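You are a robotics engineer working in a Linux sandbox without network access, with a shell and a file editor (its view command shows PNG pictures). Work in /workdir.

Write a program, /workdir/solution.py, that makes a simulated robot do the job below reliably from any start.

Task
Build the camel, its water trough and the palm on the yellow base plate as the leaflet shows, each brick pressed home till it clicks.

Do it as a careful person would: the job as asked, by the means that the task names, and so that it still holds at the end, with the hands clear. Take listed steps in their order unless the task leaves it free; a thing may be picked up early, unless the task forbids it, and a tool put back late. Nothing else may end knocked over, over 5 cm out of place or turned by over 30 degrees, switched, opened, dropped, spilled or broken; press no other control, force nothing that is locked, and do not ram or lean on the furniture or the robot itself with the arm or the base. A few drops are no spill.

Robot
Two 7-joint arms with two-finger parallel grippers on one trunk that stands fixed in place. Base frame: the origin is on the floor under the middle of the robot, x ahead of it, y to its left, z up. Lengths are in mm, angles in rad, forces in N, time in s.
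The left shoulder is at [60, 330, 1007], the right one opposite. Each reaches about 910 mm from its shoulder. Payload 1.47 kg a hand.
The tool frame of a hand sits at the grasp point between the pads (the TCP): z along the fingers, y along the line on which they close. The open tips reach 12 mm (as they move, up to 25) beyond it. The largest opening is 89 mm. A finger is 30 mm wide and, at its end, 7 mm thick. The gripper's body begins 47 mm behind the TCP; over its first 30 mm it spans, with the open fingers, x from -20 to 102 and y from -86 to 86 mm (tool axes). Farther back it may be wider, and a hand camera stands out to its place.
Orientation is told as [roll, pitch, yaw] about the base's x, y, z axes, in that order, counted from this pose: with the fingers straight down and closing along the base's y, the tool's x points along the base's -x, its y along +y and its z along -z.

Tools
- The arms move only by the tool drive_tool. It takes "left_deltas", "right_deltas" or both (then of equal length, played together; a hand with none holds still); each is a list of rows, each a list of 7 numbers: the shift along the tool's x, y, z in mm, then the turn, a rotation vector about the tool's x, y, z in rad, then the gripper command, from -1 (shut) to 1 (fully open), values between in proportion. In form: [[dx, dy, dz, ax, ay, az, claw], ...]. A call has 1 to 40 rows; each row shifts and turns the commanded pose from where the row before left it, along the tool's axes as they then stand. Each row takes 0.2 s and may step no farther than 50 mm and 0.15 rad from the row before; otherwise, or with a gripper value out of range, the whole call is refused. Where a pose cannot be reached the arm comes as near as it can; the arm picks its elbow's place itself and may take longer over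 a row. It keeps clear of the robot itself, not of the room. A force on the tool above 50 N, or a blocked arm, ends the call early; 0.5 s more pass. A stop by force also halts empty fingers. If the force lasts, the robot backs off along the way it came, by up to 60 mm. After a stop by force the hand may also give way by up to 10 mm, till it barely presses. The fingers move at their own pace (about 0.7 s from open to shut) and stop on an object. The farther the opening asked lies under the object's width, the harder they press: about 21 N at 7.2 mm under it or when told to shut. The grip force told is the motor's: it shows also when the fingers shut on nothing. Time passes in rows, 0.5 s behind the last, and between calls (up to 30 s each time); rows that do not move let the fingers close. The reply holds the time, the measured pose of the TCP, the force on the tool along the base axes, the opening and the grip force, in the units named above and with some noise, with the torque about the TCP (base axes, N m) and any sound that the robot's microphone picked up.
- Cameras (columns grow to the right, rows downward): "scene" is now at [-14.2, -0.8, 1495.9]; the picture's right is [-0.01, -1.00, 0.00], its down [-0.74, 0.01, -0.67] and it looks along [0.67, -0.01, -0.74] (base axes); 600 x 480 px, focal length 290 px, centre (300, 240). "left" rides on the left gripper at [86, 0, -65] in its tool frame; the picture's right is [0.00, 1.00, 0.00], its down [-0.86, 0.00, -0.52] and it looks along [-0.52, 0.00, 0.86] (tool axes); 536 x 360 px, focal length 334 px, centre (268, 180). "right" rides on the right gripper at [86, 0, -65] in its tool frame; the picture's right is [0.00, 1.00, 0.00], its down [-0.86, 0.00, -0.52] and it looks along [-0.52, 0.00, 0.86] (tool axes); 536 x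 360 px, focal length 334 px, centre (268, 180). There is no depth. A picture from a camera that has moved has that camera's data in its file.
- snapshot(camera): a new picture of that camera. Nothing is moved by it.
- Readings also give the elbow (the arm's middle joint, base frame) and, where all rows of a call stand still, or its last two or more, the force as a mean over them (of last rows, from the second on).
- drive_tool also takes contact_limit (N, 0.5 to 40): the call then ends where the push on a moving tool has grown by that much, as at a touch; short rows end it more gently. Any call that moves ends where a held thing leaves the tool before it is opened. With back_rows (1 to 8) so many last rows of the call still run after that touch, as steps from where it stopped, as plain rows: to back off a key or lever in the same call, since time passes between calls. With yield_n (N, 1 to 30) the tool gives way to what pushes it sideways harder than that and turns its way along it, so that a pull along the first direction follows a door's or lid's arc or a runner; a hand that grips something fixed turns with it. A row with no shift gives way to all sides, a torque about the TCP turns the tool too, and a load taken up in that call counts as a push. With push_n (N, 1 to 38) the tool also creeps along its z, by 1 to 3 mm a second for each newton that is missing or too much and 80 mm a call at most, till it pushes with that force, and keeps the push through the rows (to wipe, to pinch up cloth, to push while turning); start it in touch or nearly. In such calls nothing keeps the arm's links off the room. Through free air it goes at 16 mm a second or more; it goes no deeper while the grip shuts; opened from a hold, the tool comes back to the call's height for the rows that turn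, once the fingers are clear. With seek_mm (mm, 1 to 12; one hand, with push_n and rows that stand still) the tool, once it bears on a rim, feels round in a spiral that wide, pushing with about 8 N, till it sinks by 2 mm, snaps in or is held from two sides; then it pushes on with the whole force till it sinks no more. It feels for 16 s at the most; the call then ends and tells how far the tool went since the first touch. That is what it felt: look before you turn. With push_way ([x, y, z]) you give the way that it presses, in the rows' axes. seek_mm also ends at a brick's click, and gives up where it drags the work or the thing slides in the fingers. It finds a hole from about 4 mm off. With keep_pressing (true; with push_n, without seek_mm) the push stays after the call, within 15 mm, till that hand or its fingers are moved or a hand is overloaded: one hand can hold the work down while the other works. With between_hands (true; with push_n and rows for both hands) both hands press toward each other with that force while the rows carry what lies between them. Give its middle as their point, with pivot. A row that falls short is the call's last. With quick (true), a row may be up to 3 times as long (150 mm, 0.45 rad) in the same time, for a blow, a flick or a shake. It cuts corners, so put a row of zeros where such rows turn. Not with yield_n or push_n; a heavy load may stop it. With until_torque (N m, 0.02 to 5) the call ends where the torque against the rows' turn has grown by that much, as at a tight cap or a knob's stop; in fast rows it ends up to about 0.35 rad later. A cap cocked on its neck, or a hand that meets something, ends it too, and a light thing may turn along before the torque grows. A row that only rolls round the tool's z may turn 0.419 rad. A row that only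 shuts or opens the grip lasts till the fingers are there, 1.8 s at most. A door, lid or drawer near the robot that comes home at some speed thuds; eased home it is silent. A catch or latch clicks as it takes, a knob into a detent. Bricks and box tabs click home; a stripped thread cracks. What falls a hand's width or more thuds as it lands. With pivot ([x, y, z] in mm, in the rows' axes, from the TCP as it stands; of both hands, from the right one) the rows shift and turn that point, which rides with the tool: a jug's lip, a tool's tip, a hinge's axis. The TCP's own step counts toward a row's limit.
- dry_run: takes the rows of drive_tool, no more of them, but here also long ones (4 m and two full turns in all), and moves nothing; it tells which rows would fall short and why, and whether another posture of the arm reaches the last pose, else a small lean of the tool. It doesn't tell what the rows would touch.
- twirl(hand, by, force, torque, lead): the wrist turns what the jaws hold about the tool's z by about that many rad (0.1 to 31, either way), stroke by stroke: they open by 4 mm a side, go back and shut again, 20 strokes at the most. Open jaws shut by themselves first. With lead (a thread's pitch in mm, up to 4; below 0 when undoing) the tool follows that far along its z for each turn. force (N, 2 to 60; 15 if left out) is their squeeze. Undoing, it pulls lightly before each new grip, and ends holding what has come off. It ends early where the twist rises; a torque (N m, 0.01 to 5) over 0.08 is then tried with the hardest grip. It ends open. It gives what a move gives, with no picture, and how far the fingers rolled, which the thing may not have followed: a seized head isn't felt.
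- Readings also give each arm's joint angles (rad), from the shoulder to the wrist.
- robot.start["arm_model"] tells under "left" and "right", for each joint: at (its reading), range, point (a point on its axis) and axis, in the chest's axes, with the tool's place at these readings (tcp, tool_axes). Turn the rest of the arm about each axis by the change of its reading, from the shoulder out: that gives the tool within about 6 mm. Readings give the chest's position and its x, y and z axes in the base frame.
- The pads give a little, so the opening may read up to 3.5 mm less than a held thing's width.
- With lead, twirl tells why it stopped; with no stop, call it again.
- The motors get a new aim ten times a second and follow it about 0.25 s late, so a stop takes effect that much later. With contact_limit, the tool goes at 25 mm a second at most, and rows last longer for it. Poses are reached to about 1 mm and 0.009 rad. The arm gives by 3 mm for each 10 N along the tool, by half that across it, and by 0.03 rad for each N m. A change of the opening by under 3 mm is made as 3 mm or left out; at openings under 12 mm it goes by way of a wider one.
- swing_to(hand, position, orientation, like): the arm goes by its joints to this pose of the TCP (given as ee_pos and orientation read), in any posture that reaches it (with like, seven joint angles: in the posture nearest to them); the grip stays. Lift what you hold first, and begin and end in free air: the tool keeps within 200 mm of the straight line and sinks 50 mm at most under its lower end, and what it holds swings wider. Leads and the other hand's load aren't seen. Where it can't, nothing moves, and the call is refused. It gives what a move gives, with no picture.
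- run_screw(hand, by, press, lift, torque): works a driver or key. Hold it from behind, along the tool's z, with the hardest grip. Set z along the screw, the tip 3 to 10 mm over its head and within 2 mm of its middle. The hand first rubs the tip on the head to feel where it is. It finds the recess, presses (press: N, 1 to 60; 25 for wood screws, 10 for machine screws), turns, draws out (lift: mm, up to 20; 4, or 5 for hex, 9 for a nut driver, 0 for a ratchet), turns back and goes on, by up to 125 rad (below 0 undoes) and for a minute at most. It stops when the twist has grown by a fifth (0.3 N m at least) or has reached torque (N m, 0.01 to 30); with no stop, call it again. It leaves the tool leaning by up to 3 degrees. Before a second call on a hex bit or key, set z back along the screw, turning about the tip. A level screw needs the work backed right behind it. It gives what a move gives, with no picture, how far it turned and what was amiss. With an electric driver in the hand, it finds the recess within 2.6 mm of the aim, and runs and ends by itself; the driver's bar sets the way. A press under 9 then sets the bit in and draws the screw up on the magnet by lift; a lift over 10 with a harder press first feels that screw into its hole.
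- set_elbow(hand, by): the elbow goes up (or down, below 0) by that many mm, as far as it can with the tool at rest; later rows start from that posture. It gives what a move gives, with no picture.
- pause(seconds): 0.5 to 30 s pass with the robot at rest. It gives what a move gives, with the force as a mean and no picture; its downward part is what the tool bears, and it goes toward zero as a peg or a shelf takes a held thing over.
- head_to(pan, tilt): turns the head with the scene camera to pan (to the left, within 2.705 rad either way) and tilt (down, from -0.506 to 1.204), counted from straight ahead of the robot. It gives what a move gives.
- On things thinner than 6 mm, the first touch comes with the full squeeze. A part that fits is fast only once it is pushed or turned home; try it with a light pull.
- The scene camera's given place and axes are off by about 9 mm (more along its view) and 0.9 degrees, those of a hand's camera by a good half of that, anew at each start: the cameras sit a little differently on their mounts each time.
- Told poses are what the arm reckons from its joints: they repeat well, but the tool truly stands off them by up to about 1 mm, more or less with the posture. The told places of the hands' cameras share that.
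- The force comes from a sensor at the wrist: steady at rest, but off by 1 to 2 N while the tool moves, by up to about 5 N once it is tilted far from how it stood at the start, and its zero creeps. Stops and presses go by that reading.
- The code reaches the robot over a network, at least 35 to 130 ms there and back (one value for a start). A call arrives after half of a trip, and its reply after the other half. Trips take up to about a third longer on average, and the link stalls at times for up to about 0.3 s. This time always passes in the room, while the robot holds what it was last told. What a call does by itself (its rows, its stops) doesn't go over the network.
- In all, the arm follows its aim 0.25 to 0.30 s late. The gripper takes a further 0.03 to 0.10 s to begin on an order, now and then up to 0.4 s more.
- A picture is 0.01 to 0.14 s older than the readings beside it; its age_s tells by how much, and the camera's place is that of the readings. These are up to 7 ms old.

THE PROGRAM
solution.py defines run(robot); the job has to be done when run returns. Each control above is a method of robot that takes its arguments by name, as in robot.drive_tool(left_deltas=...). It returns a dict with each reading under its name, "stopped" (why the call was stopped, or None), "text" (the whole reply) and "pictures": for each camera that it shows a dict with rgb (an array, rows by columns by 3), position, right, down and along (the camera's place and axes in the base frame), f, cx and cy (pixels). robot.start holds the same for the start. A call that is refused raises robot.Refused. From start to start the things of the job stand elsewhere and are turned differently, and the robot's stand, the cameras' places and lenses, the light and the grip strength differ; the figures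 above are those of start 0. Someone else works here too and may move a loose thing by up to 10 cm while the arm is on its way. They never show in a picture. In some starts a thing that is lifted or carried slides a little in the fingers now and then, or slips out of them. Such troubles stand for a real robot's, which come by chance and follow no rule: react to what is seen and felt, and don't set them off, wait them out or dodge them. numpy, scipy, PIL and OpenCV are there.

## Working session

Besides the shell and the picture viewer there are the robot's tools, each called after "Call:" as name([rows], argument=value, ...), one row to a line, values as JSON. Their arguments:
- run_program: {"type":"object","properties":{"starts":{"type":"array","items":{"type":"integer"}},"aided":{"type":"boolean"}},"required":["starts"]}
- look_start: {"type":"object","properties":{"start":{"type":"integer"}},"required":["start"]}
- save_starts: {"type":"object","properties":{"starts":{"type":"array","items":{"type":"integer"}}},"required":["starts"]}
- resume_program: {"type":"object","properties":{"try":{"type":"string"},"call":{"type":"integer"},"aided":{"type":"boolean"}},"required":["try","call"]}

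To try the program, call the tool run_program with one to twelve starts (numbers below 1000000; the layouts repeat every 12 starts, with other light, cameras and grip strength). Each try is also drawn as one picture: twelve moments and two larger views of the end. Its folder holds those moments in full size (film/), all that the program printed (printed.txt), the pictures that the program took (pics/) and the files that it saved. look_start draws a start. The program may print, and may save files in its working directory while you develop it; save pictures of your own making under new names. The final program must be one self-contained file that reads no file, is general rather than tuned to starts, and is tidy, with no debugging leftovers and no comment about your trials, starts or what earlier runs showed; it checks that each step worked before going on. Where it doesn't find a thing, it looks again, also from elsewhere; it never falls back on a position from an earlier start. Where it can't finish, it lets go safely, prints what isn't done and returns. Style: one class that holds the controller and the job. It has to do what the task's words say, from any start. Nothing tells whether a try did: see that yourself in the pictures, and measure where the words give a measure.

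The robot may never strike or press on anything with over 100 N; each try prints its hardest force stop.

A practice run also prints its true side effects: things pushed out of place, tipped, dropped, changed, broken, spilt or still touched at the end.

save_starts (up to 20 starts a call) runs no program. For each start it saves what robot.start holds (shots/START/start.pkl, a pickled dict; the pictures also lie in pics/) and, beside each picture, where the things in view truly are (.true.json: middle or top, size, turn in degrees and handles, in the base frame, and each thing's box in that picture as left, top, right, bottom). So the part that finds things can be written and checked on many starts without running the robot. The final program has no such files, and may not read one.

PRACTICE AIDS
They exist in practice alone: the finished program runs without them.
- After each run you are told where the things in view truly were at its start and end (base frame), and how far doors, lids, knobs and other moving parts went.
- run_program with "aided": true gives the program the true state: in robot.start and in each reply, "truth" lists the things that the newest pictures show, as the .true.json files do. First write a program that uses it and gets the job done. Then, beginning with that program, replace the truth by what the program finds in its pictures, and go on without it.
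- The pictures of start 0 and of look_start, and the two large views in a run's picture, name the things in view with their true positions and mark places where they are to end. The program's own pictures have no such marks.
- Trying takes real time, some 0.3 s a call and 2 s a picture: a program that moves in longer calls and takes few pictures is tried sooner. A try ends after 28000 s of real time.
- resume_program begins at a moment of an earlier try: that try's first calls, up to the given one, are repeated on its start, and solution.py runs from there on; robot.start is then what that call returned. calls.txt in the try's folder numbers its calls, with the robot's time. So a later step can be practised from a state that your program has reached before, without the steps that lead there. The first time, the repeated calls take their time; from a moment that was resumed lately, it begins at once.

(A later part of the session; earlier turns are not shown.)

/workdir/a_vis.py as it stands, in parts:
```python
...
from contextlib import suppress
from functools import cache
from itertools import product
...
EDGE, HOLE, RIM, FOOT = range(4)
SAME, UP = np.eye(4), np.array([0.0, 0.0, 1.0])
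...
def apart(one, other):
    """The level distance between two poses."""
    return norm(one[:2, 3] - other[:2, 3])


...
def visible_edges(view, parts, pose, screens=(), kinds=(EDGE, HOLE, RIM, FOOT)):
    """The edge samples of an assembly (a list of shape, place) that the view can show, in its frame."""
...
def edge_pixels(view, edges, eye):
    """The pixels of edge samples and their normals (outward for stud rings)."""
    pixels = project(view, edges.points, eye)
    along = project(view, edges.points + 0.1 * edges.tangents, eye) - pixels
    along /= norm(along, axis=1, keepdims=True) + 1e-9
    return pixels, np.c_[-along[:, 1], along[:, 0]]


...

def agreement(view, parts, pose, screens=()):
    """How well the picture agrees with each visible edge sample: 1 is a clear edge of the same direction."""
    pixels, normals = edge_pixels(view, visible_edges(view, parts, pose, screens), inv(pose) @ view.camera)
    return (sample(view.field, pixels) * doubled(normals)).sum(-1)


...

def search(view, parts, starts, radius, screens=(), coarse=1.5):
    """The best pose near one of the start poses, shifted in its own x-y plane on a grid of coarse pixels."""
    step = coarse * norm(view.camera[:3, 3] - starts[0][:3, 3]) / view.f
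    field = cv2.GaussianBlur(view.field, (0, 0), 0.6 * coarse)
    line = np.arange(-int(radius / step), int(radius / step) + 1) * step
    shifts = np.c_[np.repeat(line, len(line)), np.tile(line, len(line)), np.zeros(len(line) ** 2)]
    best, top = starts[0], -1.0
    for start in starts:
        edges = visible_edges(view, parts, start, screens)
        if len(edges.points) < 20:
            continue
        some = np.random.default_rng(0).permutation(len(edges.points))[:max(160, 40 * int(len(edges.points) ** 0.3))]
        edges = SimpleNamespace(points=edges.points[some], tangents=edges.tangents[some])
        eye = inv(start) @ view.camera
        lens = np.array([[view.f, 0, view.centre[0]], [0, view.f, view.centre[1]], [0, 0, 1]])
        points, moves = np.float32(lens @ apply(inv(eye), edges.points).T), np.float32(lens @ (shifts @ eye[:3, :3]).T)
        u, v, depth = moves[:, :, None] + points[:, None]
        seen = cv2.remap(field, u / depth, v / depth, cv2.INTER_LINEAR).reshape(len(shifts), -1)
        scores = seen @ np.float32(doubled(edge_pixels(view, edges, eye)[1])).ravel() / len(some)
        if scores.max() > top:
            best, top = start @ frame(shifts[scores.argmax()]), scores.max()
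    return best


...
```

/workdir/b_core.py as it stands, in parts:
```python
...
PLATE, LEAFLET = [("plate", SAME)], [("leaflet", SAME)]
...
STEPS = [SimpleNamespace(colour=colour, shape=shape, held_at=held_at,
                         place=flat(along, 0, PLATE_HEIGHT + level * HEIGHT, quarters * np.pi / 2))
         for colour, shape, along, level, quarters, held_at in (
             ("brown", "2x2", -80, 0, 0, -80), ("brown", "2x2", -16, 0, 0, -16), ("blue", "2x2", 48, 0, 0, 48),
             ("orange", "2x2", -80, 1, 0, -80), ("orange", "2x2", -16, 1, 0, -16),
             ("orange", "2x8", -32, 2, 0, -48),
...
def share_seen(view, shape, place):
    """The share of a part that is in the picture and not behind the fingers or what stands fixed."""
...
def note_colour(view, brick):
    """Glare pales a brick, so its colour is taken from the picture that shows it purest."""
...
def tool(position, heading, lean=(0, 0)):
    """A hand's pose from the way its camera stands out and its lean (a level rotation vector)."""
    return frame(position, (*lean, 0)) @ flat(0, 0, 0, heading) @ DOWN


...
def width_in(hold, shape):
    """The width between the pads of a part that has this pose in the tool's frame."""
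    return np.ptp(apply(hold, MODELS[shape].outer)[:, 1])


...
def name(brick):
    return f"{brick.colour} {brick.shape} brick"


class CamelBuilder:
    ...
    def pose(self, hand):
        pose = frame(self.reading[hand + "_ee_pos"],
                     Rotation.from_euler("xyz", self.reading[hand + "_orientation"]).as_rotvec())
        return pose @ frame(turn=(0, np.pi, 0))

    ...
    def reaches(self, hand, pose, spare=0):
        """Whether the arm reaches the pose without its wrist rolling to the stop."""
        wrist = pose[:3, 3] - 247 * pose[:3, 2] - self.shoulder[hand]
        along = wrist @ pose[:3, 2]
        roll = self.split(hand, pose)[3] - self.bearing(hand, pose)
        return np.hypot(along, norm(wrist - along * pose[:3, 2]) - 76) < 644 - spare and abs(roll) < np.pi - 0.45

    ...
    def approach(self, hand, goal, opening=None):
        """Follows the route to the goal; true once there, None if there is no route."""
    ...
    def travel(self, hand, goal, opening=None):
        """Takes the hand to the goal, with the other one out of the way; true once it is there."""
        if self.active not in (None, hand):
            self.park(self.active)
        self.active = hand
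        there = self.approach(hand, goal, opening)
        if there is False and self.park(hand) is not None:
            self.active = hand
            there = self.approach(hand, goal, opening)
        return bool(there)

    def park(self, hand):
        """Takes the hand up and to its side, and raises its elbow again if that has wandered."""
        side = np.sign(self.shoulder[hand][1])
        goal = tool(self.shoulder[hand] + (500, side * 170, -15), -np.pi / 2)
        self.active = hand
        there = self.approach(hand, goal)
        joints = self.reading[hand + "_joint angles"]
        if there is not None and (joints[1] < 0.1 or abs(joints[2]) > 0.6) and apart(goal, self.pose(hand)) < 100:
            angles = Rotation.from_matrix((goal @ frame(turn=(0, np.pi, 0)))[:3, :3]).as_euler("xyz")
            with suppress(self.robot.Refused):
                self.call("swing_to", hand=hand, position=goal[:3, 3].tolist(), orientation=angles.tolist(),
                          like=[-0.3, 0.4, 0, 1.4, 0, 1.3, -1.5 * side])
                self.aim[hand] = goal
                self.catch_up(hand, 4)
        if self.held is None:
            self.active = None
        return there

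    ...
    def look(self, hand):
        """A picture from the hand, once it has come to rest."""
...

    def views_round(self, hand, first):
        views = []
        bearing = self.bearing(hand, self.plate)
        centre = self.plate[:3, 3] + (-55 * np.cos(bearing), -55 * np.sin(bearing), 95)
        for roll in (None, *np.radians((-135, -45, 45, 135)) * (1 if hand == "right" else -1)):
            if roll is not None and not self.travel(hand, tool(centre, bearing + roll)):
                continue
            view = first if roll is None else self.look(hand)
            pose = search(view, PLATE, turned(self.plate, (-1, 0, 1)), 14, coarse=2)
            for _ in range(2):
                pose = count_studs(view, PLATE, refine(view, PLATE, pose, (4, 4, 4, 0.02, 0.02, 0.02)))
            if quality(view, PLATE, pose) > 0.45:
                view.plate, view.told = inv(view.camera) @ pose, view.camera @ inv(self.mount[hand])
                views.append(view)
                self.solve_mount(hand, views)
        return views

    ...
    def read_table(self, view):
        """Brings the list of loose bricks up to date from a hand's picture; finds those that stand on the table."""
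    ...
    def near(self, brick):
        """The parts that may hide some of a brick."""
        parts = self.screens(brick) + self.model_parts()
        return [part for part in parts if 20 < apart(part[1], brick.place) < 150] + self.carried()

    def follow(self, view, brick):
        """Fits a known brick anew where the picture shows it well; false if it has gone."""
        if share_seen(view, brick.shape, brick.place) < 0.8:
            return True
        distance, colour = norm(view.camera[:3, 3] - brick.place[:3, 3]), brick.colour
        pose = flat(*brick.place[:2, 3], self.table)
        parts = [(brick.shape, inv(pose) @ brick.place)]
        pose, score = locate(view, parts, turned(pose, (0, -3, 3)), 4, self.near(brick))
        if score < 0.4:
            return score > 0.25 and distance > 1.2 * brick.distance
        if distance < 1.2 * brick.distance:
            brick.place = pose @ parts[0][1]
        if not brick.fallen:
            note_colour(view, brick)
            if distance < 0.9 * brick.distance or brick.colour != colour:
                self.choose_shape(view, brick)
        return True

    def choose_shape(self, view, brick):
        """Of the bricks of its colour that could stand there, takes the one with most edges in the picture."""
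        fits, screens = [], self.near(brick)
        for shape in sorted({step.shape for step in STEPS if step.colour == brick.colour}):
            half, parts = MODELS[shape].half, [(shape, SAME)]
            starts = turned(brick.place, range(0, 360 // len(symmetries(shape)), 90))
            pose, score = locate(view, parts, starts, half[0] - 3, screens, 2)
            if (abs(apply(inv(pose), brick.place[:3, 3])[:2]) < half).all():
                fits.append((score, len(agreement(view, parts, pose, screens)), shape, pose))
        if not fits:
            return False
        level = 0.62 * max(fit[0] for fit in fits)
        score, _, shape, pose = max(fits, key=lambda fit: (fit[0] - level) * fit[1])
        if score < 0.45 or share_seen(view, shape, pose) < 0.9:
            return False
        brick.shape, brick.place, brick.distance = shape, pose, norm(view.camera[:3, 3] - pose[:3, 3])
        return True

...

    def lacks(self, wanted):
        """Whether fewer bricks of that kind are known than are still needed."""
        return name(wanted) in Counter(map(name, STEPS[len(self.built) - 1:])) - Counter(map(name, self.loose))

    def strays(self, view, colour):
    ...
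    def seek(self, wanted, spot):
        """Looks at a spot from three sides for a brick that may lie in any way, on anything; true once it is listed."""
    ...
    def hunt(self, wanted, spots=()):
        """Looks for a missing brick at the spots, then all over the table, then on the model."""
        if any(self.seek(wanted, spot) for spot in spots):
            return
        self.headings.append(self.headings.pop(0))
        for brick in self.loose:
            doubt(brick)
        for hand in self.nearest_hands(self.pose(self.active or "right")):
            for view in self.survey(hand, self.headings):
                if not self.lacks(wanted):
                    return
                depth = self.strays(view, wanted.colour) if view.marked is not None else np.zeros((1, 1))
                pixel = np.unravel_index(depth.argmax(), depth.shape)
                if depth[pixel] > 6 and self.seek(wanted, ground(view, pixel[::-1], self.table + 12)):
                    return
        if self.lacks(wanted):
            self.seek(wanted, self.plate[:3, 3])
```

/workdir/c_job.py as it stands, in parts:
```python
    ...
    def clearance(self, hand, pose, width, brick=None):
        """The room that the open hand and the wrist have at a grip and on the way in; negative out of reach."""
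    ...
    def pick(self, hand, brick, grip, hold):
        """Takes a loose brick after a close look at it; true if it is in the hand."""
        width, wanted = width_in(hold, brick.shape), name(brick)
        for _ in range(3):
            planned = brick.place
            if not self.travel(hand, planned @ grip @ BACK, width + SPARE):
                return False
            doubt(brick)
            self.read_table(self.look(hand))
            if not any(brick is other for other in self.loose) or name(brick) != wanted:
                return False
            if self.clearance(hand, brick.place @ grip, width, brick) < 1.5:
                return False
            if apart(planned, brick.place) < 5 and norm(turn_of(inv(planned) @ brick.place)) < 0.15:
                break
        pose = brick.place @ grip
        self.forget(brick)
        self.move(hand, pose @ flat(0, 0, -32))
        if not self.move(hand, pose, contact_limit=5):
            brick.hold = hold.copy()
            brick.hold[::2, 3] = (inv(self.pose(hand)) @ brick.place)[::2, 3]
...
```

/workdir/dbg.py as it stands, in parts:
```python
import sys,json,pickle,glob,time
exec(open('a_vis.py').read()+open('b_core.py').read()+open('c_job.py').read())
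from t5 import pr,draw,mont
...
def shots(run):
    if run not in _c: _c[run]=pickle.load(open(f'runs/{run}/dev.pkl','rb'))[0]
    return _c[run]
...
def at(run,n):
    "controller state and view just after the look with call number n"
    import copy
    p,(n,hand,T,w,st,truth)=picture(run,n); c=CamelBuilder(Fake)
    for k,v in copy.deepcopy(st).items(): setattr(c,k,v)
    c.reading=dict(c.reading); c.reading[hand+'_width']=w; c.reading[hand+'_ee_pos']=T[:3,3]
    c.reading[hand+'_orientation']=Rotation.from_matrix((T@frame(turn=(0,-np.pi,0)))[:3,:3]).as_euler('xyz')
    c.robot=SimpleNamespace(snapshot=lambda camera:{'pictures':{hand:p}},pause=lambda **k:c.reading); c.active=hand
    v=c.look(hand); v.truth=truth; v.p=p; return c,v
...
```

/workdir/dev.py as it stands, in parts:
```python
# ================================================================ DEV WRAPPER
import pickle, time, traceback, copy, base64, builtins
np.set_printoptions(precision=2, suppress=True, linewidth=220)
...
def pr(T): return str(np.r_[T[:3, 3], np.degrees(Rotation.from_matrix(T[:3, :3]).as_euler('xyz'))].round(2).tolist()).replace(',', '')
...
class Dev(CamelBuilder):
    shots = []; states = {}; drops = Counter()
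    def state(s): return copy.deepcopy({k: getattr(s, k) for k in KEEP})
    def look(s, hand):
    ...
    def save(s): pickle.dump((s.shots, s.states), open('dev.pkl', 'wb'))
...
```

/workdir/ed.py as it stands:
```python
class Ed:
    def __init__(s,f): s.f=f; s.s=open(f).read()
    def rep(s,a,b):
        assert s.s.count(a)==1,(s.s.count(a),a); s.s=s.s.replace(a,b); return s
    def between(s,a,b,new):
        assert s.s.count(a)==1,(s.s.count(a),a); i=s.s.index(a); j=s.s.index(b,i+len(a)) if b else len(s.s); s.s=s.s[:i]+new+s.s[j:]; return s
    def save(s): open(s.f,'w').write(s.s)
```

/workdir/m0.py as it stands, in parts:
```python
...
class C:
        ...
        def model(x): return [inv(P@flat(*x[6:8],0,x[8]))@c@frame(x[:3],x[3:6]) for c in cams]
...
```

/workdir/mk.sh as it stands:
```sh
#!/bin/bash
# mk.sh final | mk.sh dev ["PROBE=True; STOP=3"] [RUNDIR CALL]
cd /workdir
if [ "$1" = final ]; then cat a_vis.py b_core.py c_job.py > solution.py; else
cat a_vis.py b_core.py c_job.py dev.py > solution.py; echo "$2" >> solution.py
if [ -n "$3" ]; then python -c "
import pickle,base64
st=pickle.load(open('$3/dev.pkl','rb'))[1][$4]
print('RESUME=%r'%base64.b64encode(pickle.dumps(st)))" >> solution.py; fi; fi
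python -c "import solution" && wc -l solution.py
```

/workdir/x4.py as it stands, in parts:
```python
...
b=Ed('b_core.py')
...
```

View /workdir/tmp/m.png

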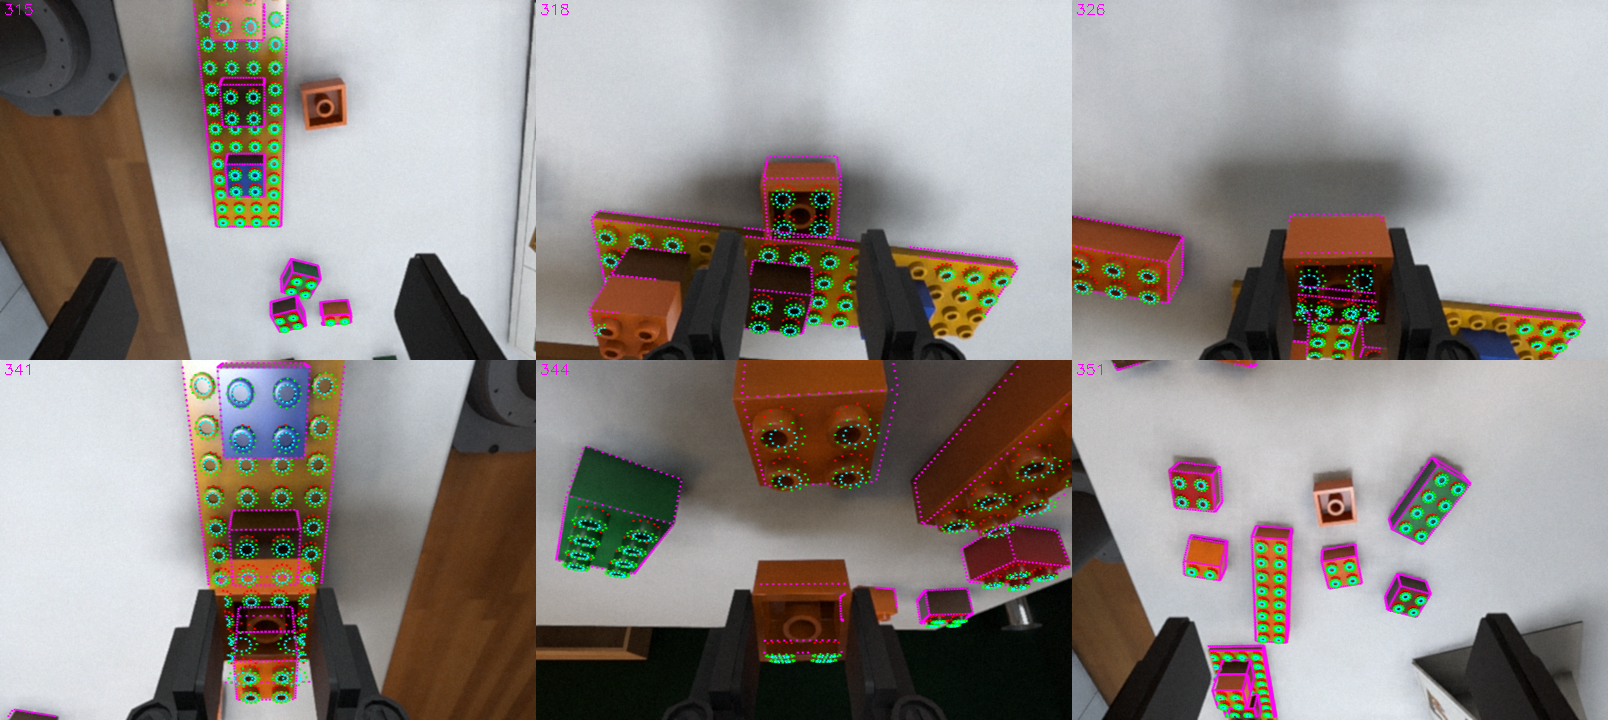

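```bash
cd /workdir
python - <<'E'
from ed import Ed
Ed('a_vis.py').rep('''def agreement(view, parts, pose, screens=()):''','''def agreement(view, parts, pose, screens=(), kinds=(EDGE, HOLE, RIM, FOOT)):''').rep(
'''    pixels, normals = edge_pixels(view, visible_edges(view, parts, pose, screens), inv(pose) @ view.camera)''',
'''    pixels, normals = edge_pixels(view, visible_edges(view, parts, pose, screens, kinds), inv(pose) @ view.camera)''').rep(
'''def search(view, parts, starts''','''def lacks_studs(view, shape, place, screens):
    """Whether the picture is near enough to show that what fits as a brick has no studs on top: it has toppled."""
    holes = agreement(view, [(shape, SAME)], place, screens, (HOLE,))
    return norm(view.camera[:3, 3] - place[:3, 3]) < 325 and len(holes) > 8 and holes.mean() < 0.45


def search(view, parts, starts''').rep(
'''    step = coarse * norm(view.camera[:3, 3] - starts[0][:3, 3]) / view.f
''','''    step = max(coarse * norm(view.camera[:3, 3] - starts[0][:3, 3]) / view.f, radius / 60)
''').save()
Ed('b_core.py').rep('''        if score < 0.4:
            return score > 0.25 and distance > 1.2 * brick.distance
''','''        if score < 0.4:
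            return score > 0.25 and distance > 1.2 * brick.distance
        if not brick.fallen and lacks_studs(view, brick.shape, pose, self.near(brick)):
            return False
''').rep('''        if score < 0.45 or share_seen(view, shape, pose) < 0.9:''','''        if score < 0.45 or share_seen(view, shape, pose) < 0.9 or lacks_studs(view, shape, pose, screens):''').rep(
'''        if self.lacks(wanted):
            self.seek(wanted, self.plate[:3, 3])
''','''        surplus = Counter(map(name, self.loose)) - self.needed()
        for place in [self.plate] + [brick.place for brick in self.loose if name(brick) in surplus]:
            if self.lacks(wanted):
                self.seek(wanted, place[:3, 3])
''').rep('''        """Looks for a missing brick at the spots, then all over the table, then on the model."""''',
'''        """Looks for a missing brick at the spots, all over the table, on the model, and at kinds listed too often."""''').rep(
'''    def lacks(self, wanted):
        """Whether fewer bricks of that kind are known than are still needed."""
        return name(wanted) in Counter(map(name, STEPS[len(self.built) - 1:])) - Counter(map(name, self.loose))
''','''    def needed(self):
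        return Counter(map(name, STEPS[len(self.built) - 1:]))

    def lacks(self, wanted):
        """Whether fewer bricks of that kind are known than are still needed."""
        return name(wanted) in self.needed() - Counter(map(name, self.loose))
''').rep('''        if self.active not in (None, hand):
            self.park(self.active)
        self.active = hand
        there = self.approach(hand, goal, opening)
''','''        if self.active is not None and (self.active != hand or self.reading[hand + "_joint angles"][5] < 0):
            self.park(self.active)
        self.active = hand
        there = self.approach(hand, goal, opening)
''').rep('''        """Takes the hand up and to its side, and raises its elbow again if that has wandered."""''',
'''        """Takes the hand up and to its side, and sets the arm right if its elbow or wrist has wandered."""''').rep(
'''        if there is not None and (joints[1] < 0.1 or abs(joints[2]) > 0.6) and apart(goal, self.pose(hand)) < 100:
''','''        awkward = joints[1] < 0.1 or abs(joints[2]) > 0.6 or joints[5] < 0
        if awkward and there is not None and apart(goal, self.pose(hand)) < 100:
''').between('''    def views_round(self, hand, first):''','''            pose = search(view, PLATE''','''    def views_round(self, hand, first):
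        """The first view and views of the plate from four sides, each with the plate's pose as its camera sees it."""
        views = []
        bearing = self.bearing(hand, self.plate)
        outward = np.array([np.cos(bearing), np.sin(bearing), 0])
        centre = self.plate[:3, 3] - 55 * outward + 95 * UP
        for roll in (None, *np.radians((-135, -45, 45, 135)) * (1 if hand == "right" else -1)):
            if roll is not None:
                poses = (tool(centre, bearing + roll, np.cross(outward, UP)[:2] * lean) for lean in (0, 0.2, 0.35, 0.5))
                if not any(self.reaches(hand, pose, 5) and self.travel(hand, pose) for pose in poses):
                    continue
            view = first if roll is None else self.look(hand)
''').save()
Ed('c_job.py').rep('''        width, wanted = width_in(hold, brick.shape), name(brick)
''','''        width, wanted = width_in(hold, brick.shape), copy(brick)
''').rep('''            if not any(brick is other for other in self.loose) or name(brick) != wanted:
                return False
            if self.clearance(hand, brick.place @ grip, width, brick) < 1.5:
''','''            if not any(brick is other for other in self.loose):
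                if self.lacks(wanted):
                    self.hunt(wanted, [planned[:3, 3]])
                return False
            if name(brick) != name(wanted) or self.clearance(hand, brick.place @ grip, width, brick) < 1.5:
''').save()
Ed('a_vis.py').rep('''from functools import cache''','''from copy import copy
from functools import cache''').save()
Ed('dev.py').rep('import pickle, time, traceback, copy, base64, builtins','import pickle, time, traceback, base64, builtins, warnings\nfrom copy import deepcopy\nwarnings.filterwarnings("ignore", message="Gimbal")').rep('copy.deepcopy(','deepcopy(').save()
E
sed -i 's/    import copy$/    from copy import deepcopy/; s/copy.deepcopy(st)/deepcopy(st)/' dbg.py
cat > t23.py <<'E'
from dbg import *
for run,ns in (('015_start2',(77,170,212,215)),('015_start5',(315,318,351)),('015_start6',(285,317,429))):
    for n in ns:
        c,v=at(run,n); old=[(id(b),name(b)) for b in c.loose]; L=list(c.loose); c.read_table(v)
        print(run,n,'new',[(name(b),pr(b.place)) for b in c.loose if (id(b),name(b)) not in old],'gone',[name(b) for b in L if not any(b is o for o in c.loose)])
E
python t23.py
```

```text
015_start2 77 new [('brown 2x2 brick', array([ 651.8, -197.8,  740.2,    0. ,    0. ,   72.5])), ('orange 2x2 brick', array([ 549.3, -208.5,  740.2,    0. ,    0. ,   12.9])), ('orange 2x2 sloped brick', array([ 732.3, -216.2,  740.2,    0. ,    0. ,  -72.6]))] gone ['orange 2x2 brick', 'orange 2x2 sloped brick', 'brown 2x2 brick']
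015_start2 170 new [('orange 2x2 brick', array([ 549.6, -208.3,  740.2,    0. ,    0. ,   12.8]))] gone ['orange 2x2 brick', 'blue 2x2 brick']
015_start2 212 new [] gone []
015_start2 215 new [] gone ['blue 2x2 brick']
015_start5 315 new [] gone []
015_start5 318 new [] gone ['orange 2x2 brick']
015_start5 351 new [('green 2x4 brick', array([790.3, 322.6, 740.3,   0. ,   0. ,  61.1])), ('orange 2x2 brick', array([719.9, 257.7, 740.3,   0. ,   0. ,  11. ]))] gone ['green 2x4 brick', 'orange 2x2 brick']
015_start6 285 new [] gone []
015_start6 317 new [] gone []
015_start6 429 new [] gone ['orange 2x2 brick']
```

```bash
cd /workdir && python - <<'E'
from ed import Ed
Ed('b_core.py').rep('''        if not brick.fallen and lacks_studs(view, brick.shape, pose, self.near(brick)):
            return False
        if distance < 1.2 * brick.distance:
            brick.place = pose @ parts[0][1]
        if not brick.fallen:
            note_colour(view, brick)
            if distance < 0.9 * brick.distance or brick.colour != colour:
                self.choose_shape(view, brick)
        return True
''','''        if distance < 1.2 * brick.distance:
            brick.place = pose @ parts[0][1]
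        if brick.fallen:
            return True
        note_colour(view, brick)
        if distance < 0.9 * brick.distance or brick.colour != colour:
            self.choose_shape(view, brick)
        return distance > 1.1 * brick.distance or not lacks_studs(view, brick.shape, brick.place, self.near(brick))
''').save()
E
python t23.py; cat > t24.py <<'E'
from dbg import *
cnt=0
for run in sys.argv[1:]:
    S=shots(run)
    for s in S[14::3]:
        n=s[0]
        try: c,v=at(run,n)
        except Exception as e: continue
        for b in c.loose: b.fallen=False; b.purity=getattr(b,'purity',0)
        L=list(c.loose); c.read_table(v); cnt+=1
        g=[(name(b),pr(b.place)) for b in L if not any(b is o for o in c.loose)]
        if g: print(run,n,g,'new',[(name(b),pr(b.place)) for b in c.loose if not any(b is o for o in L)])
print(cnt)
E
(python t24.py $(ls runs | grep 014_ | head -4) & python t24.py $(ls runs | grep 014_ | tail -4); wait) 2>&1 | cut -c1-300 | tail -20
```

```text
015_start2 77 new [] gone []
015_start2 170 new [] gone ['blue 2x2 brick']
015_start2 212 new [] gone []
015_start2 215 new [] gone ['blue 2x2 brick']
015_start5 315 new [] gone []
015_start5 318 new [] gone ['orange 2x2 brick']
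015_start5 351 new [] gone []
015_start6 285 new [] gone []
015_start6 317 new [] gone []
015_start6 429 new [] gone ['orange 2x2 brick']
014_start4 63 [('brown 2x2 brick', array([585.7, -99.5, 740. ,   0. ,   0. ,  62.6]))] new [('brown 2x2 brick', array([ 635.7, -127.4,  740. ,    0. ,    0. ,   66.7]))]
014_start8 335 [('orange 2x2 sloped brick', array([ 831. , -191.4,  740.5,    0. ,    0. ,  -91.6]))] new [('orange 2x2 sloped brick', array([ 851. , -284.5,  740.5,    0. ,    0. ,  -70.2]))]
106
144
```

```bash
cd /workdir && ./mk.sh dev "DROP=0.3"
```

```text
1791 solution.py
```

Call:
run_program(starts=[0,1,2,3,5,6,9,10], aided=true)

```text
start 0: the program ran to its end; ended at 1932 s after 753 calls; force stops 0; side effects: none; picture: runs/016_start0/film.png
truly, at the start (base frame, mm): yellow base plate middle [703.0, -20.0, 745.0], turned -113.0 degrees; brown two-by-two brick middle [598.0, -106.0, 752.0], turned 91.0 degrees; brown two-by-two brick middle [632.0, -339.0, 752.0], turned -82.0 degrees; blue two-by-two brick middle [586.0, -197.0, 752.0], turned -76.0 degrees; orange two-by-two brick middle [758.0, 145.0, 752.0], turned -107.0 degrees; orange two-by-two brick middle [660.0, -197.0, 752.0], turned 97.0 degrees; orange two-by-eight brick middle [648.0, 274.0, 752.0], turned -97.0 degrees; orange two-by-two sloped brick middle [800.0, -174.0, 752.0], turned -70.0 degrees; red two-by-two brick middle [579.0, 357.0, 752.0], turned 107.0 degrees; orange two-by-two sloped brick middle [557.0, 294.0, 752.0], turned 94.0 degrees; orange two-by-two brick middle [690.0, -311.0, 752.0], turned -87.0 degrees; white two-by-two brick middle [637.0, -399.0, 752.0], turned -102.0 degrees; orange two-by-two brick middle [681.0, 467.0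, 752.0], turned -113.0 degrees; orange two-by-three sloped brick middle [645.0, -463.0, 752.0], turned -108.0 degrees; brown two-by-two brick middle [724.0, 312.0, 752.0], turned 78.0 degrees; brown two-by-two brick middle [546.0, -322.0, 752.0], turned -83.0 degrees
truly, at the end (base frame, mm): yellow base plate middle [596.0, 40.0, 745.0], turned -90.0 degrees; brown two-by-two brick middle [595.0, 120.0, 758.0], turned 90.0 degrees; brown two-by-two brick middle [632.0, -339.0, 752.0], turned -82.0 degrees; blue two-by-two brick middle [596.0, -8.0, 758.0], turned -90.0 degrees; orange two-by-two brick middle [758.0, 145.0, 752.0], turned -107.0 degrees; orange two-by-two brick middle [585.0, 223.0, 752.0], turned -12.0 degrees; orange two-by-eight brick middle [648.0, 274.0, 752.0], turned -97.0 degrees; orange two-by-two sloped brick middle [800.0, -174.0, 752.0], turned -70.0 degrees; red two-by-two brick middle [579.0, 357.0, 752.0], turned 107.0 degrees; orange two-by-two sloped brick middle [557.0, 294.0, 752.0], turned 94.0 degrees; orange two-by-two brick middle [690.0, -311.0, 752.0], turned -87.0 degrees; white two-by-two brick middle [637.0, -399.0, 752.0], turned -102.0 degrees; orange two-by-two brick middle [681.0, 467.0, 752.0], turned -113.0 degrees; orange two-by-three sloped brick middle [645.0, -463.0, 752.0], turned -108.0 degrees; brown two-by-two brick middle [724.0, 312.0, 752.0], turned 78.0 degrees; brown two-by-two brick middle [546.0, -322.0, 752.0], turned -83.0 degrees
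Looking again, because the brown 2x2 brick has slipped out of the right hand.
Looking again, because the brown 2x2 brick has slipped out of the left hand.
Looking again, because the blue 2x2 brick has slipped out of the right hand.
Looking again, because the orange 2x2 brick has slipped out of the right hand.
Not finished, because the orange 2x2 brick can't be put in place. Bricks not built in: orange 2x2 brick, orange 2x2 brick, orange 2x8 brick, orange 2x2 sloped brick, red 2x2 brick, orange 2x2 sloped brick, white 2x2 brick, orange 2x2 brick, orange 2x2 brick, orange 2x3 sloped brick, brown 2x2 brick, brown 2x2 brick, brown 2x2 brick, brown 2x2 brick, green 2x4 brick, green 2x4 brick, green 2x2 brick.
built 3 calls 753 clock 1931.6 cpu 1783

start 1: the program ran to its end; ended at 2510 s after 1289 calls; force stops 0; side effects: brick camel on the floor; picture: runs/016_start1/film.png
truly, at the start (base frame, mm): yellow base plate middle [729.0, 21.0, 745.0], turned -96.0 degrees; brown two-by-two brick middle [617.0, -134.0, 752.0], turned 58.0 degrees; brown two-by-two brick middle [782.0, -197.0, 752.0], turned -60.0 degrees; blue two-by-two brick middle [599.0, -214.0, 752.0], turned -72.0 degrees; orange two-by-two brick middle [727.0, 248.0, 752.0], turned -92.0 degrees; orange two-by-two brick middle [804.0, -287.0, 752.0], turned 79.0 degrees; orange two-by-eight brick middle [639.0, 312.0, 752.0], turned -93.0 degrees; orange two-by-two sloped brick middle [700.0, -156.0, 752.0], turned -95.0 degrees; red two-by-two brick middle [545.0, 345.0, 752.0], turned 99.0 degrees; orange two-by-two sloped brick middle [573.0, 232.0, 752.0], turned 103.0 degrees; orange two-by-two brick middle [643.0, -277.0, 752.0], turned -96.0 degrees; white two-by-two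 brick middle [639.0, -346.0, 752.0], turned -58.0 degrees; orange two-by-two brick middle [639.0, 463.0, 752.0], turned -71.0 degrees; orange two-by-three sloped brick middle [666.0, -460.0, 752.0], turned -77.0 degrees; brown two-by-two brick middle [777.0, 302.0, 752.0], turned 89.0 degrees; brown two-by-two brick middle [545.0, -361.0, 752.0], turned -89.0 degrees
truly, at the end (base frame, mm): yellow base plate middle [595.0, 11.0, 745.0], turned -91.0 degrees; brown two-by-two brick middle [596.0, 91.0, 758.0], turned 89.0 degrees; brown two-by-two brick middle [315.0, -406.0, 12.0], turned -124.0 degrees; blue two-by-two brick middle [594.0, -37.0, 758.0], turned -91.0 degrees; orange two-by-two brick middle [595.0, 27.0, 777.0], turned -91.0 degrees; orange two-by-two brick middle [594.0, -5.0, 835.0], turned 89.0 degrees; orange two-by-eight brick middle [595.0, 43.0, 797.0], turned -91.0 degrees; orange two-by-two sloped brick middle [595.0, 27.0, 816.0], turned -91.0 degrees; red two-by-two brick middle [596.0, 59.0, 816.0], turned 89.0 degrees; orange two-by-two sloped brick middle [596.0, 91.0, 816.0], turned 89.0 degrees; orange two-by-two brick middle [596.0, 91.0, 777.0], turned -91.0 degrees; white two-by-two brick middle [596.0, 59.0, 835.0], turned -91.0 degrees; orange two-by-two brick middle [595.0, -5.0, 816.0], turned -91.0 degrees; orange two-by-three sloped brick middle [594.0, -13.0, 854.0], turned -91.0 degrees; brown two-by-two brick middle [593.0, -85.0, 777.0], turned 89.0 degrees; brown two-by-two brick middle [717.0, -87.0, 757.0], turned -160.0 degrees
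Looking again, because the brown 2x2 brick has slipped out of the right hand.
Looking again, because the blue 2x2 brick has slipped out of the right hand.
Looking again, because the brown 2x2 brick has slipped out of the left hand.
Looking again, because the brown 2x2 brick has slipped out of the right hand.
Not finished, because the brown 2x2 brick can't be put in place. Bricks not built in: brown 2x2 brick, brown 2x2 brick, green 2x4 brick, green 2x4 brick, green 2x2 brick.
built 15 calls 1289 clock 2509.6 cpu 898

start 2: the program ran to its end; ended at 1456 s after 526 calls; force stops 0; side effects: none; picture: runs/016_start2/film.png
truly, at the start (base frame, mm): yellow base plate middle [717.0, -10.0, 745.0], turned -122.0 degrees; brown two-by-two brick middle [651.0, -199.0, 752.0], turned 73.0 degrees; brown two-by-two brick middle [716.0, -377.0, 752.0], turned -67.0 degrees; blue two-by-two brick middle [570.0, -95.0, 752.0], turned -126.0 degrees; orange two-by-two brick middle [718.0, 232.0, 752.0], turned -76.0 degrees; orange two-by-two brick middle [736.0, -288.0, 752.0], turned 82.0 degrees; orange two-by-eight brick middle [773.0, 227.0, 752.0], turned -88.0 degrees; orange two-by-two sloped brick middle [732.0, -217.0, 752.0], turned -73.0 degrees; red two-by-two brick middle [590.0, 353.0, 752.0], turned 94.0 degrees; orange two-by-two sloped brick middle [658.0, 229.0, 752.0], turned 95.0 degrees; orange two-by-two brick middle [551.0, -208.0, 752.0], turned -70.0 degrees; white two-by-two brick middle [667.0, -307.0, 752.0], turned -90.0 degrees; orange two-by-two brick middle [643.0, 360.0, 752.0], turned -105.0 degrees; orange two-by-three sloped brick middle [572.0, -452.0, 752.0], turned -104.0 degrees; brown two-by-two brick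 middle [666.0, 289.0, 752.0], turned 86.0 degrees; brown two-by-two brick middle [588.0, -365.0, 752.0], turned -104.0 degrees
truly, at the end (base frame, mm): 
Looking again, because the blue 2x2 brick has slipped out of the right hand.
Not finished, because the brown 2x2 brick can't be put in place. Bricks not built in: brown 2x2 brick, brown 2x2 brick, blue 2x2 brick, orange 2x2 brick, orange 2x2 brick, orange 2x8 brick, orange 2x2 sloped brick, red 2x2 brick, orange 2x2 sloped brick, white 2x2 brick, orange 2x2 brick, orange 2x2 brick, orange 2x3 sloped brick, brown 2x2 brick, brown 2x2 brick, brown 2x2 brick, brown 2x2 brick, green 2x4 brick, green 2x4 brick, green 2x2 brick.
built 0 calls 526 clock 1456.3 cpu 741

start 3: the program ran to its end; ended at 1370 s after 969 calls; force stops 0; side effects: none; picture: runs/016_start3/film.png
truly, at the start (base frame, mm): yellow base plate middle [678.0, -28.0, 745.0], turned -100.0 degrees; brown two-by-two brick middle [655.0, -213.0, 752.0], turned 96.0 degrees; brown two-by-two brick middle [639.0, -329.0, 752.0], turned -82.0 degrees; blue two-by-two brick middle [551.0, -176.0, 752.0], turned -88.0 degrees; orange two-by-two brick middle [764.0, 157.0, 752.0], turned -65.0 degrees; orange two-by-two brick middle [722.0, -275.0, 752.0], turned 83.0 degrees; orange two-by-eight brick middle [777.0, 316.0, 752.0], turned -79.0 degrees; orange two-by-two sloped brick middle [781.0, -230.0, 752.0], turned -124.0 degrees; red two-by-two brick middle [701.0, 413.0, 752.0], turned 125.0 degrees; orange two-by-two sloped brick middle [566.0, 285.0, 752.0], turned 101.0 degrees; orange two-by-two brick middle [635.0, -273.0, 752.0], turned -76.0 degrees; white two-by-two brick middle [646.0, -414.0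, 752.0], turned -119.0 degrees; orange two-by-two brick middle [647.0, 363.0, 752.0], turned -93.0 degrees; orange two-by-three sloped brick middle [587.0, -410.0, 752.0], turned -97.0 degrees; brown two-by-two brick middle [673.0, 266.0, 752.0], turned 54.0 degrees; brown two-by-two brick middle [555.0, -350.0, 752.0], turned -73.0 degrees
truly, at the end (base frame, mm): yellow base plate middle [595.0, 5.0, 745.0], turned -90.0 degrees; brown two-by-two brick middle [595.0, 21.0, 758.0], turned 90.0 degrees; brown two-by-two brick middle [594.0, -91.0, 758.0], turned -90.0 degrees; blue two-by-two brick middle [594.0, -43.0, 758.0], turned -90.0 degrees; orange two-by-two brick middle [594.0, -11.0, 835.0], turned -90.0 degrees; orange two-by-eight brick middle [595.0, 37.0, 797.0], turned -90.0 degrees; orange two-by-two sloped brick middle [595.0, 21.0, 816.0], turned -90.0 degrees; red two-by-two brick middle [595.0, 53.0, 816.0], turned 90.0 degrees; orange two-by-two sloped brick middle [595.0, 85.0, 816.0], turned 90.0 degrees; orange two-by-two brick middle [595.0, 21.0, 777.0], turned -90.0 degrees; white two-by-two brick middle [595.0, 53.0, 835.0], turned -90.0 degrees; orange two-by-two brick middle [594.0, -11.0, 816.0], turned -90.0 degrees; orange two-by-three sloped brick middle [594.0, -19.0, 854.0], turned -90.0 degrees; brown two-by-two brick middle [594.0, -90.0, 797.0], turned 90.0 degrees; brown two-by-two brick middle [594.0, -91.0, 777.0], turned -90.0 degrees; brown two-by-two brick middle [595.0, 85.0, 758.0], turned -90.0 degrees
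Looking again, because the orange 2x2 brick has slipped out of the right hand.
Looking again, because the orange 2x8 brick has slipped out of the left hand.
Looking again, because the orange 2x2 sloped brick has slipped out of the right hand.
Looking again, because the orange 2x3 sloped brick has slipped out of the right hand.
Looking again, because the brown 2x2 brick has slipped out of the right hand.
The camel, its trough and the palm are built.
built 20 calls 969 clock 1370.4 cpu 192

start 5: the program ran to its end; ended at 2803 s after 875 calls; force stops 0; side effects: none; picture: runs/016_start5/film.png
truly, at the start (base frame, mm): yellow base plate middle [684.0, 22.0, 745.0], turned -55.0 degrees; brown two-by-two brick middle [717.0, -146.0, 752.0], turned 80.0 degrees; brown two-by-two brick middle [641.0, -211.0, 752.0], turned -69.0 degrees; blue two-by-two brick middle [577.0, -125.0, 752.0], turned -93.0 degrees; orange two-by-two brick middle [719.0, 259.0, 752.0], turned -79.0 degrees; orange two-by-two brick middle [742.0, -272.0, 752.0], turned 97.0 degrees; orange two-by-eight brick middle [653.0, 233.0, 752.0], turned -96.0 degrees; orange two-by-two sloped brick middle [697.0, -216.0, 752.0], turned -83.0 degrees; red two-by-two brick middle [601.0, 340.0, 752.0], turned 83.0 degrees; orange two-by-two sloped brick middle [596.0, 271.0, 752.0], turned 77.0 degrees; orange two-by-two brick middle [651.0, -279.0, 752.0], turned -101.0 degrees; white two-by-two brick middle [702.0, -436.0, 752.0], turned -107.0 degrees; orange two-by-two brick middle [647.0, 444.0, 752.0], turned -101.0 degrees; orange two-by-three sloped brick middle [584.0, -399.0, 752.0], turned -69.0 degrees; brown two-by-two brick middle [783.0, 222.0, 752.0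], turned 71.0 degrees; brown two-by-two brick middle [641.0, -334.0, 752.0], turned -71.0 degrees
truly, at the end (base frame, mm): yellow base plate middle [597.0, 26.0, 745.0], turned -90.0 degrees; brown two-by-two brick middle [597.0, 106.0, 758.0], turned 90.0 degrees; brown two-by-two brick middle [597.0, 42.0, 758.0], turned -90.0 degrees; blue two-by-two brick middle [596.0, -22.0, 758.0], turned -90.0 degrees; orange two-by-two brick middle [597.0, 106.0, 777.0], turned -90.0 degrees; orange two-by-two brick middle [742.0, -272.0, 752.0], turned 97.0 degrees; orange two-by-eight brick middle [712.0, 192.0, 804.0], turned -57.0 degrees; orange two-by-two sloped brick middle [697.0, -216.0, 752.0], turned -83.0 degrees; red two-by-two brick middle [601.0, 340.0, 752.0], turned 83.0 degrees; orange two-by-two sloped brick middle [596.0, 271.0, 752.0], turned 77.0 degrees; orange two-by-two brick middle [651.0, -279.0, 752.0], turned -101.0 degrees; white two-by-two brick middle [702.0, -436.0, 752.0], turned -107.0 degrees; orange two-by-two brick middle [597.0, 42.0, 777.0], turned -90.0 degrees; orange two-by-three sloped brick middle [584.0, -399.0, 752.0], turned -69.0 degrees; brown two-by-two brick middle [783.0, 222.0, 752.0], turned 71.0 degrees; brown two-by-two brick middle [641.0, -334.0, 752.0], turned -71.0 degrees
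Looking again, because the brown 2x2 brick has slipped out of the right hand.
Looking again, because the orange 2x8 brick has slipped out of the left hand.
Not finished, because the orange 2x8 brick can't be put in place. Bricks not built in: orange 2x8 brick, orange 2x2 sloped brick, red 2x2 brick, orange 2x2 sloped brick, white 2x2 brick, orange 2x2 brick, orange 2x2 brick, orange 2x3 sloped brick, brown 2x2 brick, brown 2x2 brick, brown 2x2 brick, brown 2x2 brick, green 2x4 brick, green 2x4 brick, green 2x2 brick.
built 5 calls 875 clock 2802.7 cpu 1761

start 6: the program ran to its end; ended at 2913 s after 1008 calls; force stops 0; side effects: none; picture: runs/016_start6/film.png
truly, at the start (base frame, mm): yellow base plate middle [682.0, 25.0, 745.0], turned -121.0 degrees; brown two-by-two brick middle [766.0, -192.0, 752.0], turned 99.0 degrees; brown two-by-two brick middle [643.0, -336.0, 752.0], turned -90.0 degrees; blue two-by-two brick middle [639.0, -216.0, 752.0], turned -97.0 degrees; orange two-by-two brick middle [764.0, 198.0, 752.0], turned -92.0 degrees; orange two-by-two brick middle [701.0, -258.0, 752.0], turned 128.0 degrees; orange two-by-eight brick middle [643.0, 226.0, 752.0], turned -82.0 degrees; orange two-by-two sloped brick middle [622.0, -154.0, 752.0], turned -53.0 degrees; red two-by-two brick middle [697.0, 383.0, 752.0], turned 88.0 degrees; orange two-by-two sloped brick middle [635.0, 340.0, 752.0], turned 74.0 degrees; orange two-by-two brick middle [564.0, -211.0, 752.0], turned -77.0 degrees; white two-by-two brick middle [639.0, -397.0, 752.0], turned -78.0 degrees; orange two-by-two brick middle [643.0, 442.0, 752.0], turned -78.0 degrees; orange two-by-three sloped brick middle [554.0, -406.0, 752.0], turned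 -95.0 degrees; brown two-by-two brick middle [710.0, 296.0, 752.0], turned 103.0 degrees; brown two-by-two brick middle [579.0, -316.0, 752.0], turned -84.0 degrees
truly, at the end (base frame, mm): yellow base plate middle [600.0, 12.0, 745.0], turned -91.0 degrees; brown two-by-two brick middle [766.0, -192.0, 752.0], turned 99.0 degrees; brown two-by-two brick middle [600.0, 28.0, 758.0], turned -91.0 degrees; blue two-by-two brick middle [599.0, -36.0, 758.0], turned -91.0 degrees; orange two-by-two brick middle [764.0, 198.0, 752.0], turned -92.0 degrees; orange two-by-two brick middle [600.0, 28.0, 777.0], turned 179.0 degrees; orange two-by-eight brick middle [698.0, 198.0, 804.0], turned 123.0 degrees; orange two-by-two sloped brick middle [622.0, -154.0, 752.0], turned -53.0 degrees; red two-by-two brick middle [697.0, 383.0, 752.0], turned 88.0 degrees; orange two-by-two sloped brick middle [635.0, 340.0, 752.0], turned 74.0 degrees; orange two-by-two brick middle [602.0, 92.0, 777.0], turned -91.0 degrees; white two-by-two brick middle [639.0, -397.0, 752.0], turned -78.0 degrees; orange two-by-two brick middle [643.0, 442.0, 752.0], turned -78.0 degrees; orange two-by-three sloped brick middle [554.0, -406.0, 752.0], turned -95.0 degrees; brown two-by-two brick middle [717.0, 297.0, 752.0], turned 98.0 degrees; brown two-by-two brick middle [602.0, 92.0, 758.0], turned -91.0 degrees
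Looking again, because the orange 2x2 brick has slipped out of the right hand.
Looking again, because the orange 2x8 brick has slipped out of the left hand.
Not finished, because the orange 2x8 brick can't be put in place. Bricks not built in: orange 2x8 brick, orange 2x2 sloped brick, red 2x2 brick, orange 2x2 sloped brick, white 2x2 brick, orange 2x2 brick, orange 2x2 brick, orange 2x3 sloped brick, brown 2x2 brick, brown 2x2 brick, brown 2x2 brick, brown 2x2 brick, green 2x4 brick, green 2x4 brick, green 2x2 brick.
built 5 calls 1008 clock 2913.3 cpu 1886

start 9: the program ran to its end; ended at 1893 s after 1120 calls; force stops 0; side effects: none; picture: runs/016_start9/film.png
truly, at the start (base frame, mm): yellow base plate middle [688.0, -26.0, 745.0], turned -111.0 degrees; brown two-by-two brick middle [774.0, -199.0, 752.0], turned 93.0 degrees; brown two-by-two brick middle [652.0, -318.0, 752.0], turned -98.0 degrees; blue two-by-two brick middle [571.0, -99.0, 752.0], turned -96.0 degrees; orange two-by-two brick middle [730.0, 147.0, 752.0], turned -66.0 degrees; orange two-by-two brick middle [710.0, -261.0, 752.0], turned 103.0 degrees; orange two-by-eight brick middle [653.0, 307.0, 752.0], turned -91.0 degrees; orange two-by-two sloped brick middle [808.0, -110.0, 752.0], turned -108.0 degrees; red two-by-two brick middle [575.0, 336.0, 752.0], turned 95.0 degrees; orange two-by-two sloped brick middle [551.0, 282.0, 752.0], turned 81.0 degrees; orange two-by-two brick middle [603.0, -187.0, 752.0], turned -125.0 degrees; white two-by-two brick middle [638.0, -374.0, 752.0], turned -92.0 degrees; orange two-by-two brick middle [670.0, 414.0, 752.0], turned -104.0 degrees; orange two-by-three sloped brick middle [701.0, -424.0, 752.0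], turned -73.0 degrees; brown two-by-two brick middle [645.0, 195.0, 752.0], turned 120.0 degrees; brown two-by-two brick middle [714.0, -357.0, 752.0], turned -93.0 degrees
truly, at the end (base frame, mm): yellow base plate middle [591.0, 11.0, 745.0], turned -91.0 degrees; blue two-by-two brick middle [589.0, -37.0, 758.0], turned -91.0 degrees; orange two-by-two brick middle [591.0, 27.0, 777.0], turned -91.0 degrees; orange two-by-eight brick middle [591.0, 43.0, 797.0], turned -91.0 degrees; orange two-by-two sloped brick middle [591.0, 27.0, 816.0], turned -91.0 degrees; orange two-by-two sloped brick middle [592.0, 91.0, 816.0], turned 89.0 degrees; white two-by-two brick middle [592.0, 59.0, 835.0], turned -91.0 degrees; orange two-by-three sloped brick middle [590.0, -13.0, 854.0], turned -91.0 degrees; brown two-by-two brick middle [588.0, -85.0, 758.0], turned 89.0 degrees; brown two-by-two brick middle [593.0, 91.0, 758.0], turned -91.0 degrees; brown two-by-two brick middle [588.0, -85.0, 777.0], turned 89.0 degrees; green two-by-four brick middle [588.0, -85.0, 835.0], turned 179.0 degrees; green two-by-four brick middle [588.0, -85.0, 854.0], turned 89.0 degrees; green two-by-two brick middle [588.0, -85.0, 873.0], turned 89.0 degrees
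Looking again, because the orange 2x2 brick has slipped out of the right hand.
Looking again, because the green 2x4 brick has slipped out of the left hand.
The camel, its trough and the palm are built.
built 20 calls 1120 clock 1893.3 cpu 535

start 10: the program ran to its end; ended at 2001 s after 748 calls; force stops 0; side effects: none; picture: runs/016_start10/film.png
truly, at the start (base frame, mm): yellow base plate middle [665.0, -3.0, 745.0], turned -91.0 degrees; brown two-by-two brick middle [557.0, -139.0, 752.0], turned 68.0 degrees; brown two-by-two brick middle [683.0, -346.0, 752.0], turned -83.0 degrees; blue two-by-two brick middle [624.0, -219.0, 752.0], turned -89.0 degrees; orange two-by-two brick middle [751.0, 125.0, 752.0], turned -123.0 degrees; orange two-by-two brick middle [710.0, -266.0, 752.0], turned 98.0 degrees; orange two-by-eight brick middle [642.0, 298.0, 752.0], turned -91.0 degrees; orange two-by-two sloped brick middle [746.0, -116.0, 752.0], turned -89.0 degrees; red two-by-two brick middle [550.0, 332.0, 752.0], turned 102.0 degrees; orange two-by-two sloped brick middle [563.0, 230.0, 752.0], turned 59.0 degrees; orange two-by-two brick middle [643.0, -270.0, 752.0], turned -89.0 degrees; white two-by-two brick middle [594.0, -395.0, 752.0], turned -102.0 degrees; orange two-by-two brick middle [782.0, 358.0, 752.0], turned -75.0 degrees; orange two-by-three sloped brick middle [706.0, -406.0, 752.0], turned -103.0 degrees; brown two-by-two brick middle [830.0, 300.0, 752.0], turned 62.0 degrees; brown two-by-two brick middle [576.0, -337.0, 752.0], turned -99.0 degrees
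truly, at the end (base frame, mm): yellow base plate middle [590.0, 14.0, 745.0], turned -90.0 degrees; brown two-by-two brick middle [590.0, 94.0, 758.0], turned 90.0 degrees; brown two-by-two brick middle [683.0, -346.0, 752.0], turned -83.0 degrees; blue two-by-two brick middle [590.0, -34.0, 758.0], turned -90.0 degrees; orange two-by-two brick middle [704.0, 150.0, 752.0], turned -93.0 degrees; orange two-by-two brick middle [590.0, 94.0, 777.0], turned 90.0 degrees; orange two-by-eight brick middle [642.0, 298.0, 752.0], turned -91.0 degrees; orange two-by-two sloped brick middle [746.0, -116.0, 752.0], turned -89.0 degrees; red two-by-two brick middle [550.0, 332.0, 752.0], turned 102.0 degrees; orange two-by-two sloped brick middle [563.0, 230.0, 752.0], turned 59.0 degrees; orange two-by-two brick middle [701.0, 80.0, 752.0], turned 140.0 degrees; white two-by-two brick middle [594.0, -395.0, 752.0], turned -102.0 degrees; orange two-by-two brick middle [748.0, 376.0, 752.0], turned -75.0 degrees; orange two-by-three sloped brick middle [706.0, -406.0, 752.0], turned -103.0 degrees; brown two-by-two brick middle [830.0, 300.0, 752.0], turned 62.0 degrees; brown two-by-two brick middle [576.0, -337.0, 752.0], turned -99.0 degrees
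Looking again, because the brown 2x2 brick has slipped out of the right hand.
Looking again, because the orange 2x2 brick has slipped out of the right hand.
Looking again, because the orange 2x2 brick has slipped out of the left hand.
Not finished, because the orange 2x2 brick can't be put in place. Bricks not built in: orange 2x2 brick, orange 2x8 brick, orange 2x2 sloped brick, red 2x2 brick, orange 2x2 sloped brick, white 2x2 brick, orange 2x2 brick, orange 2x2 brick, orange 2x3 sloped brick, brown 2x2 brick, brown 2x2 brick, brown 2x2 brick, brown 2x2 brick, green 2x4 brick, green 2x4 brick, green 2x2 brick.
built 4 calls 748 clock 2000.9 cpu 1127
```

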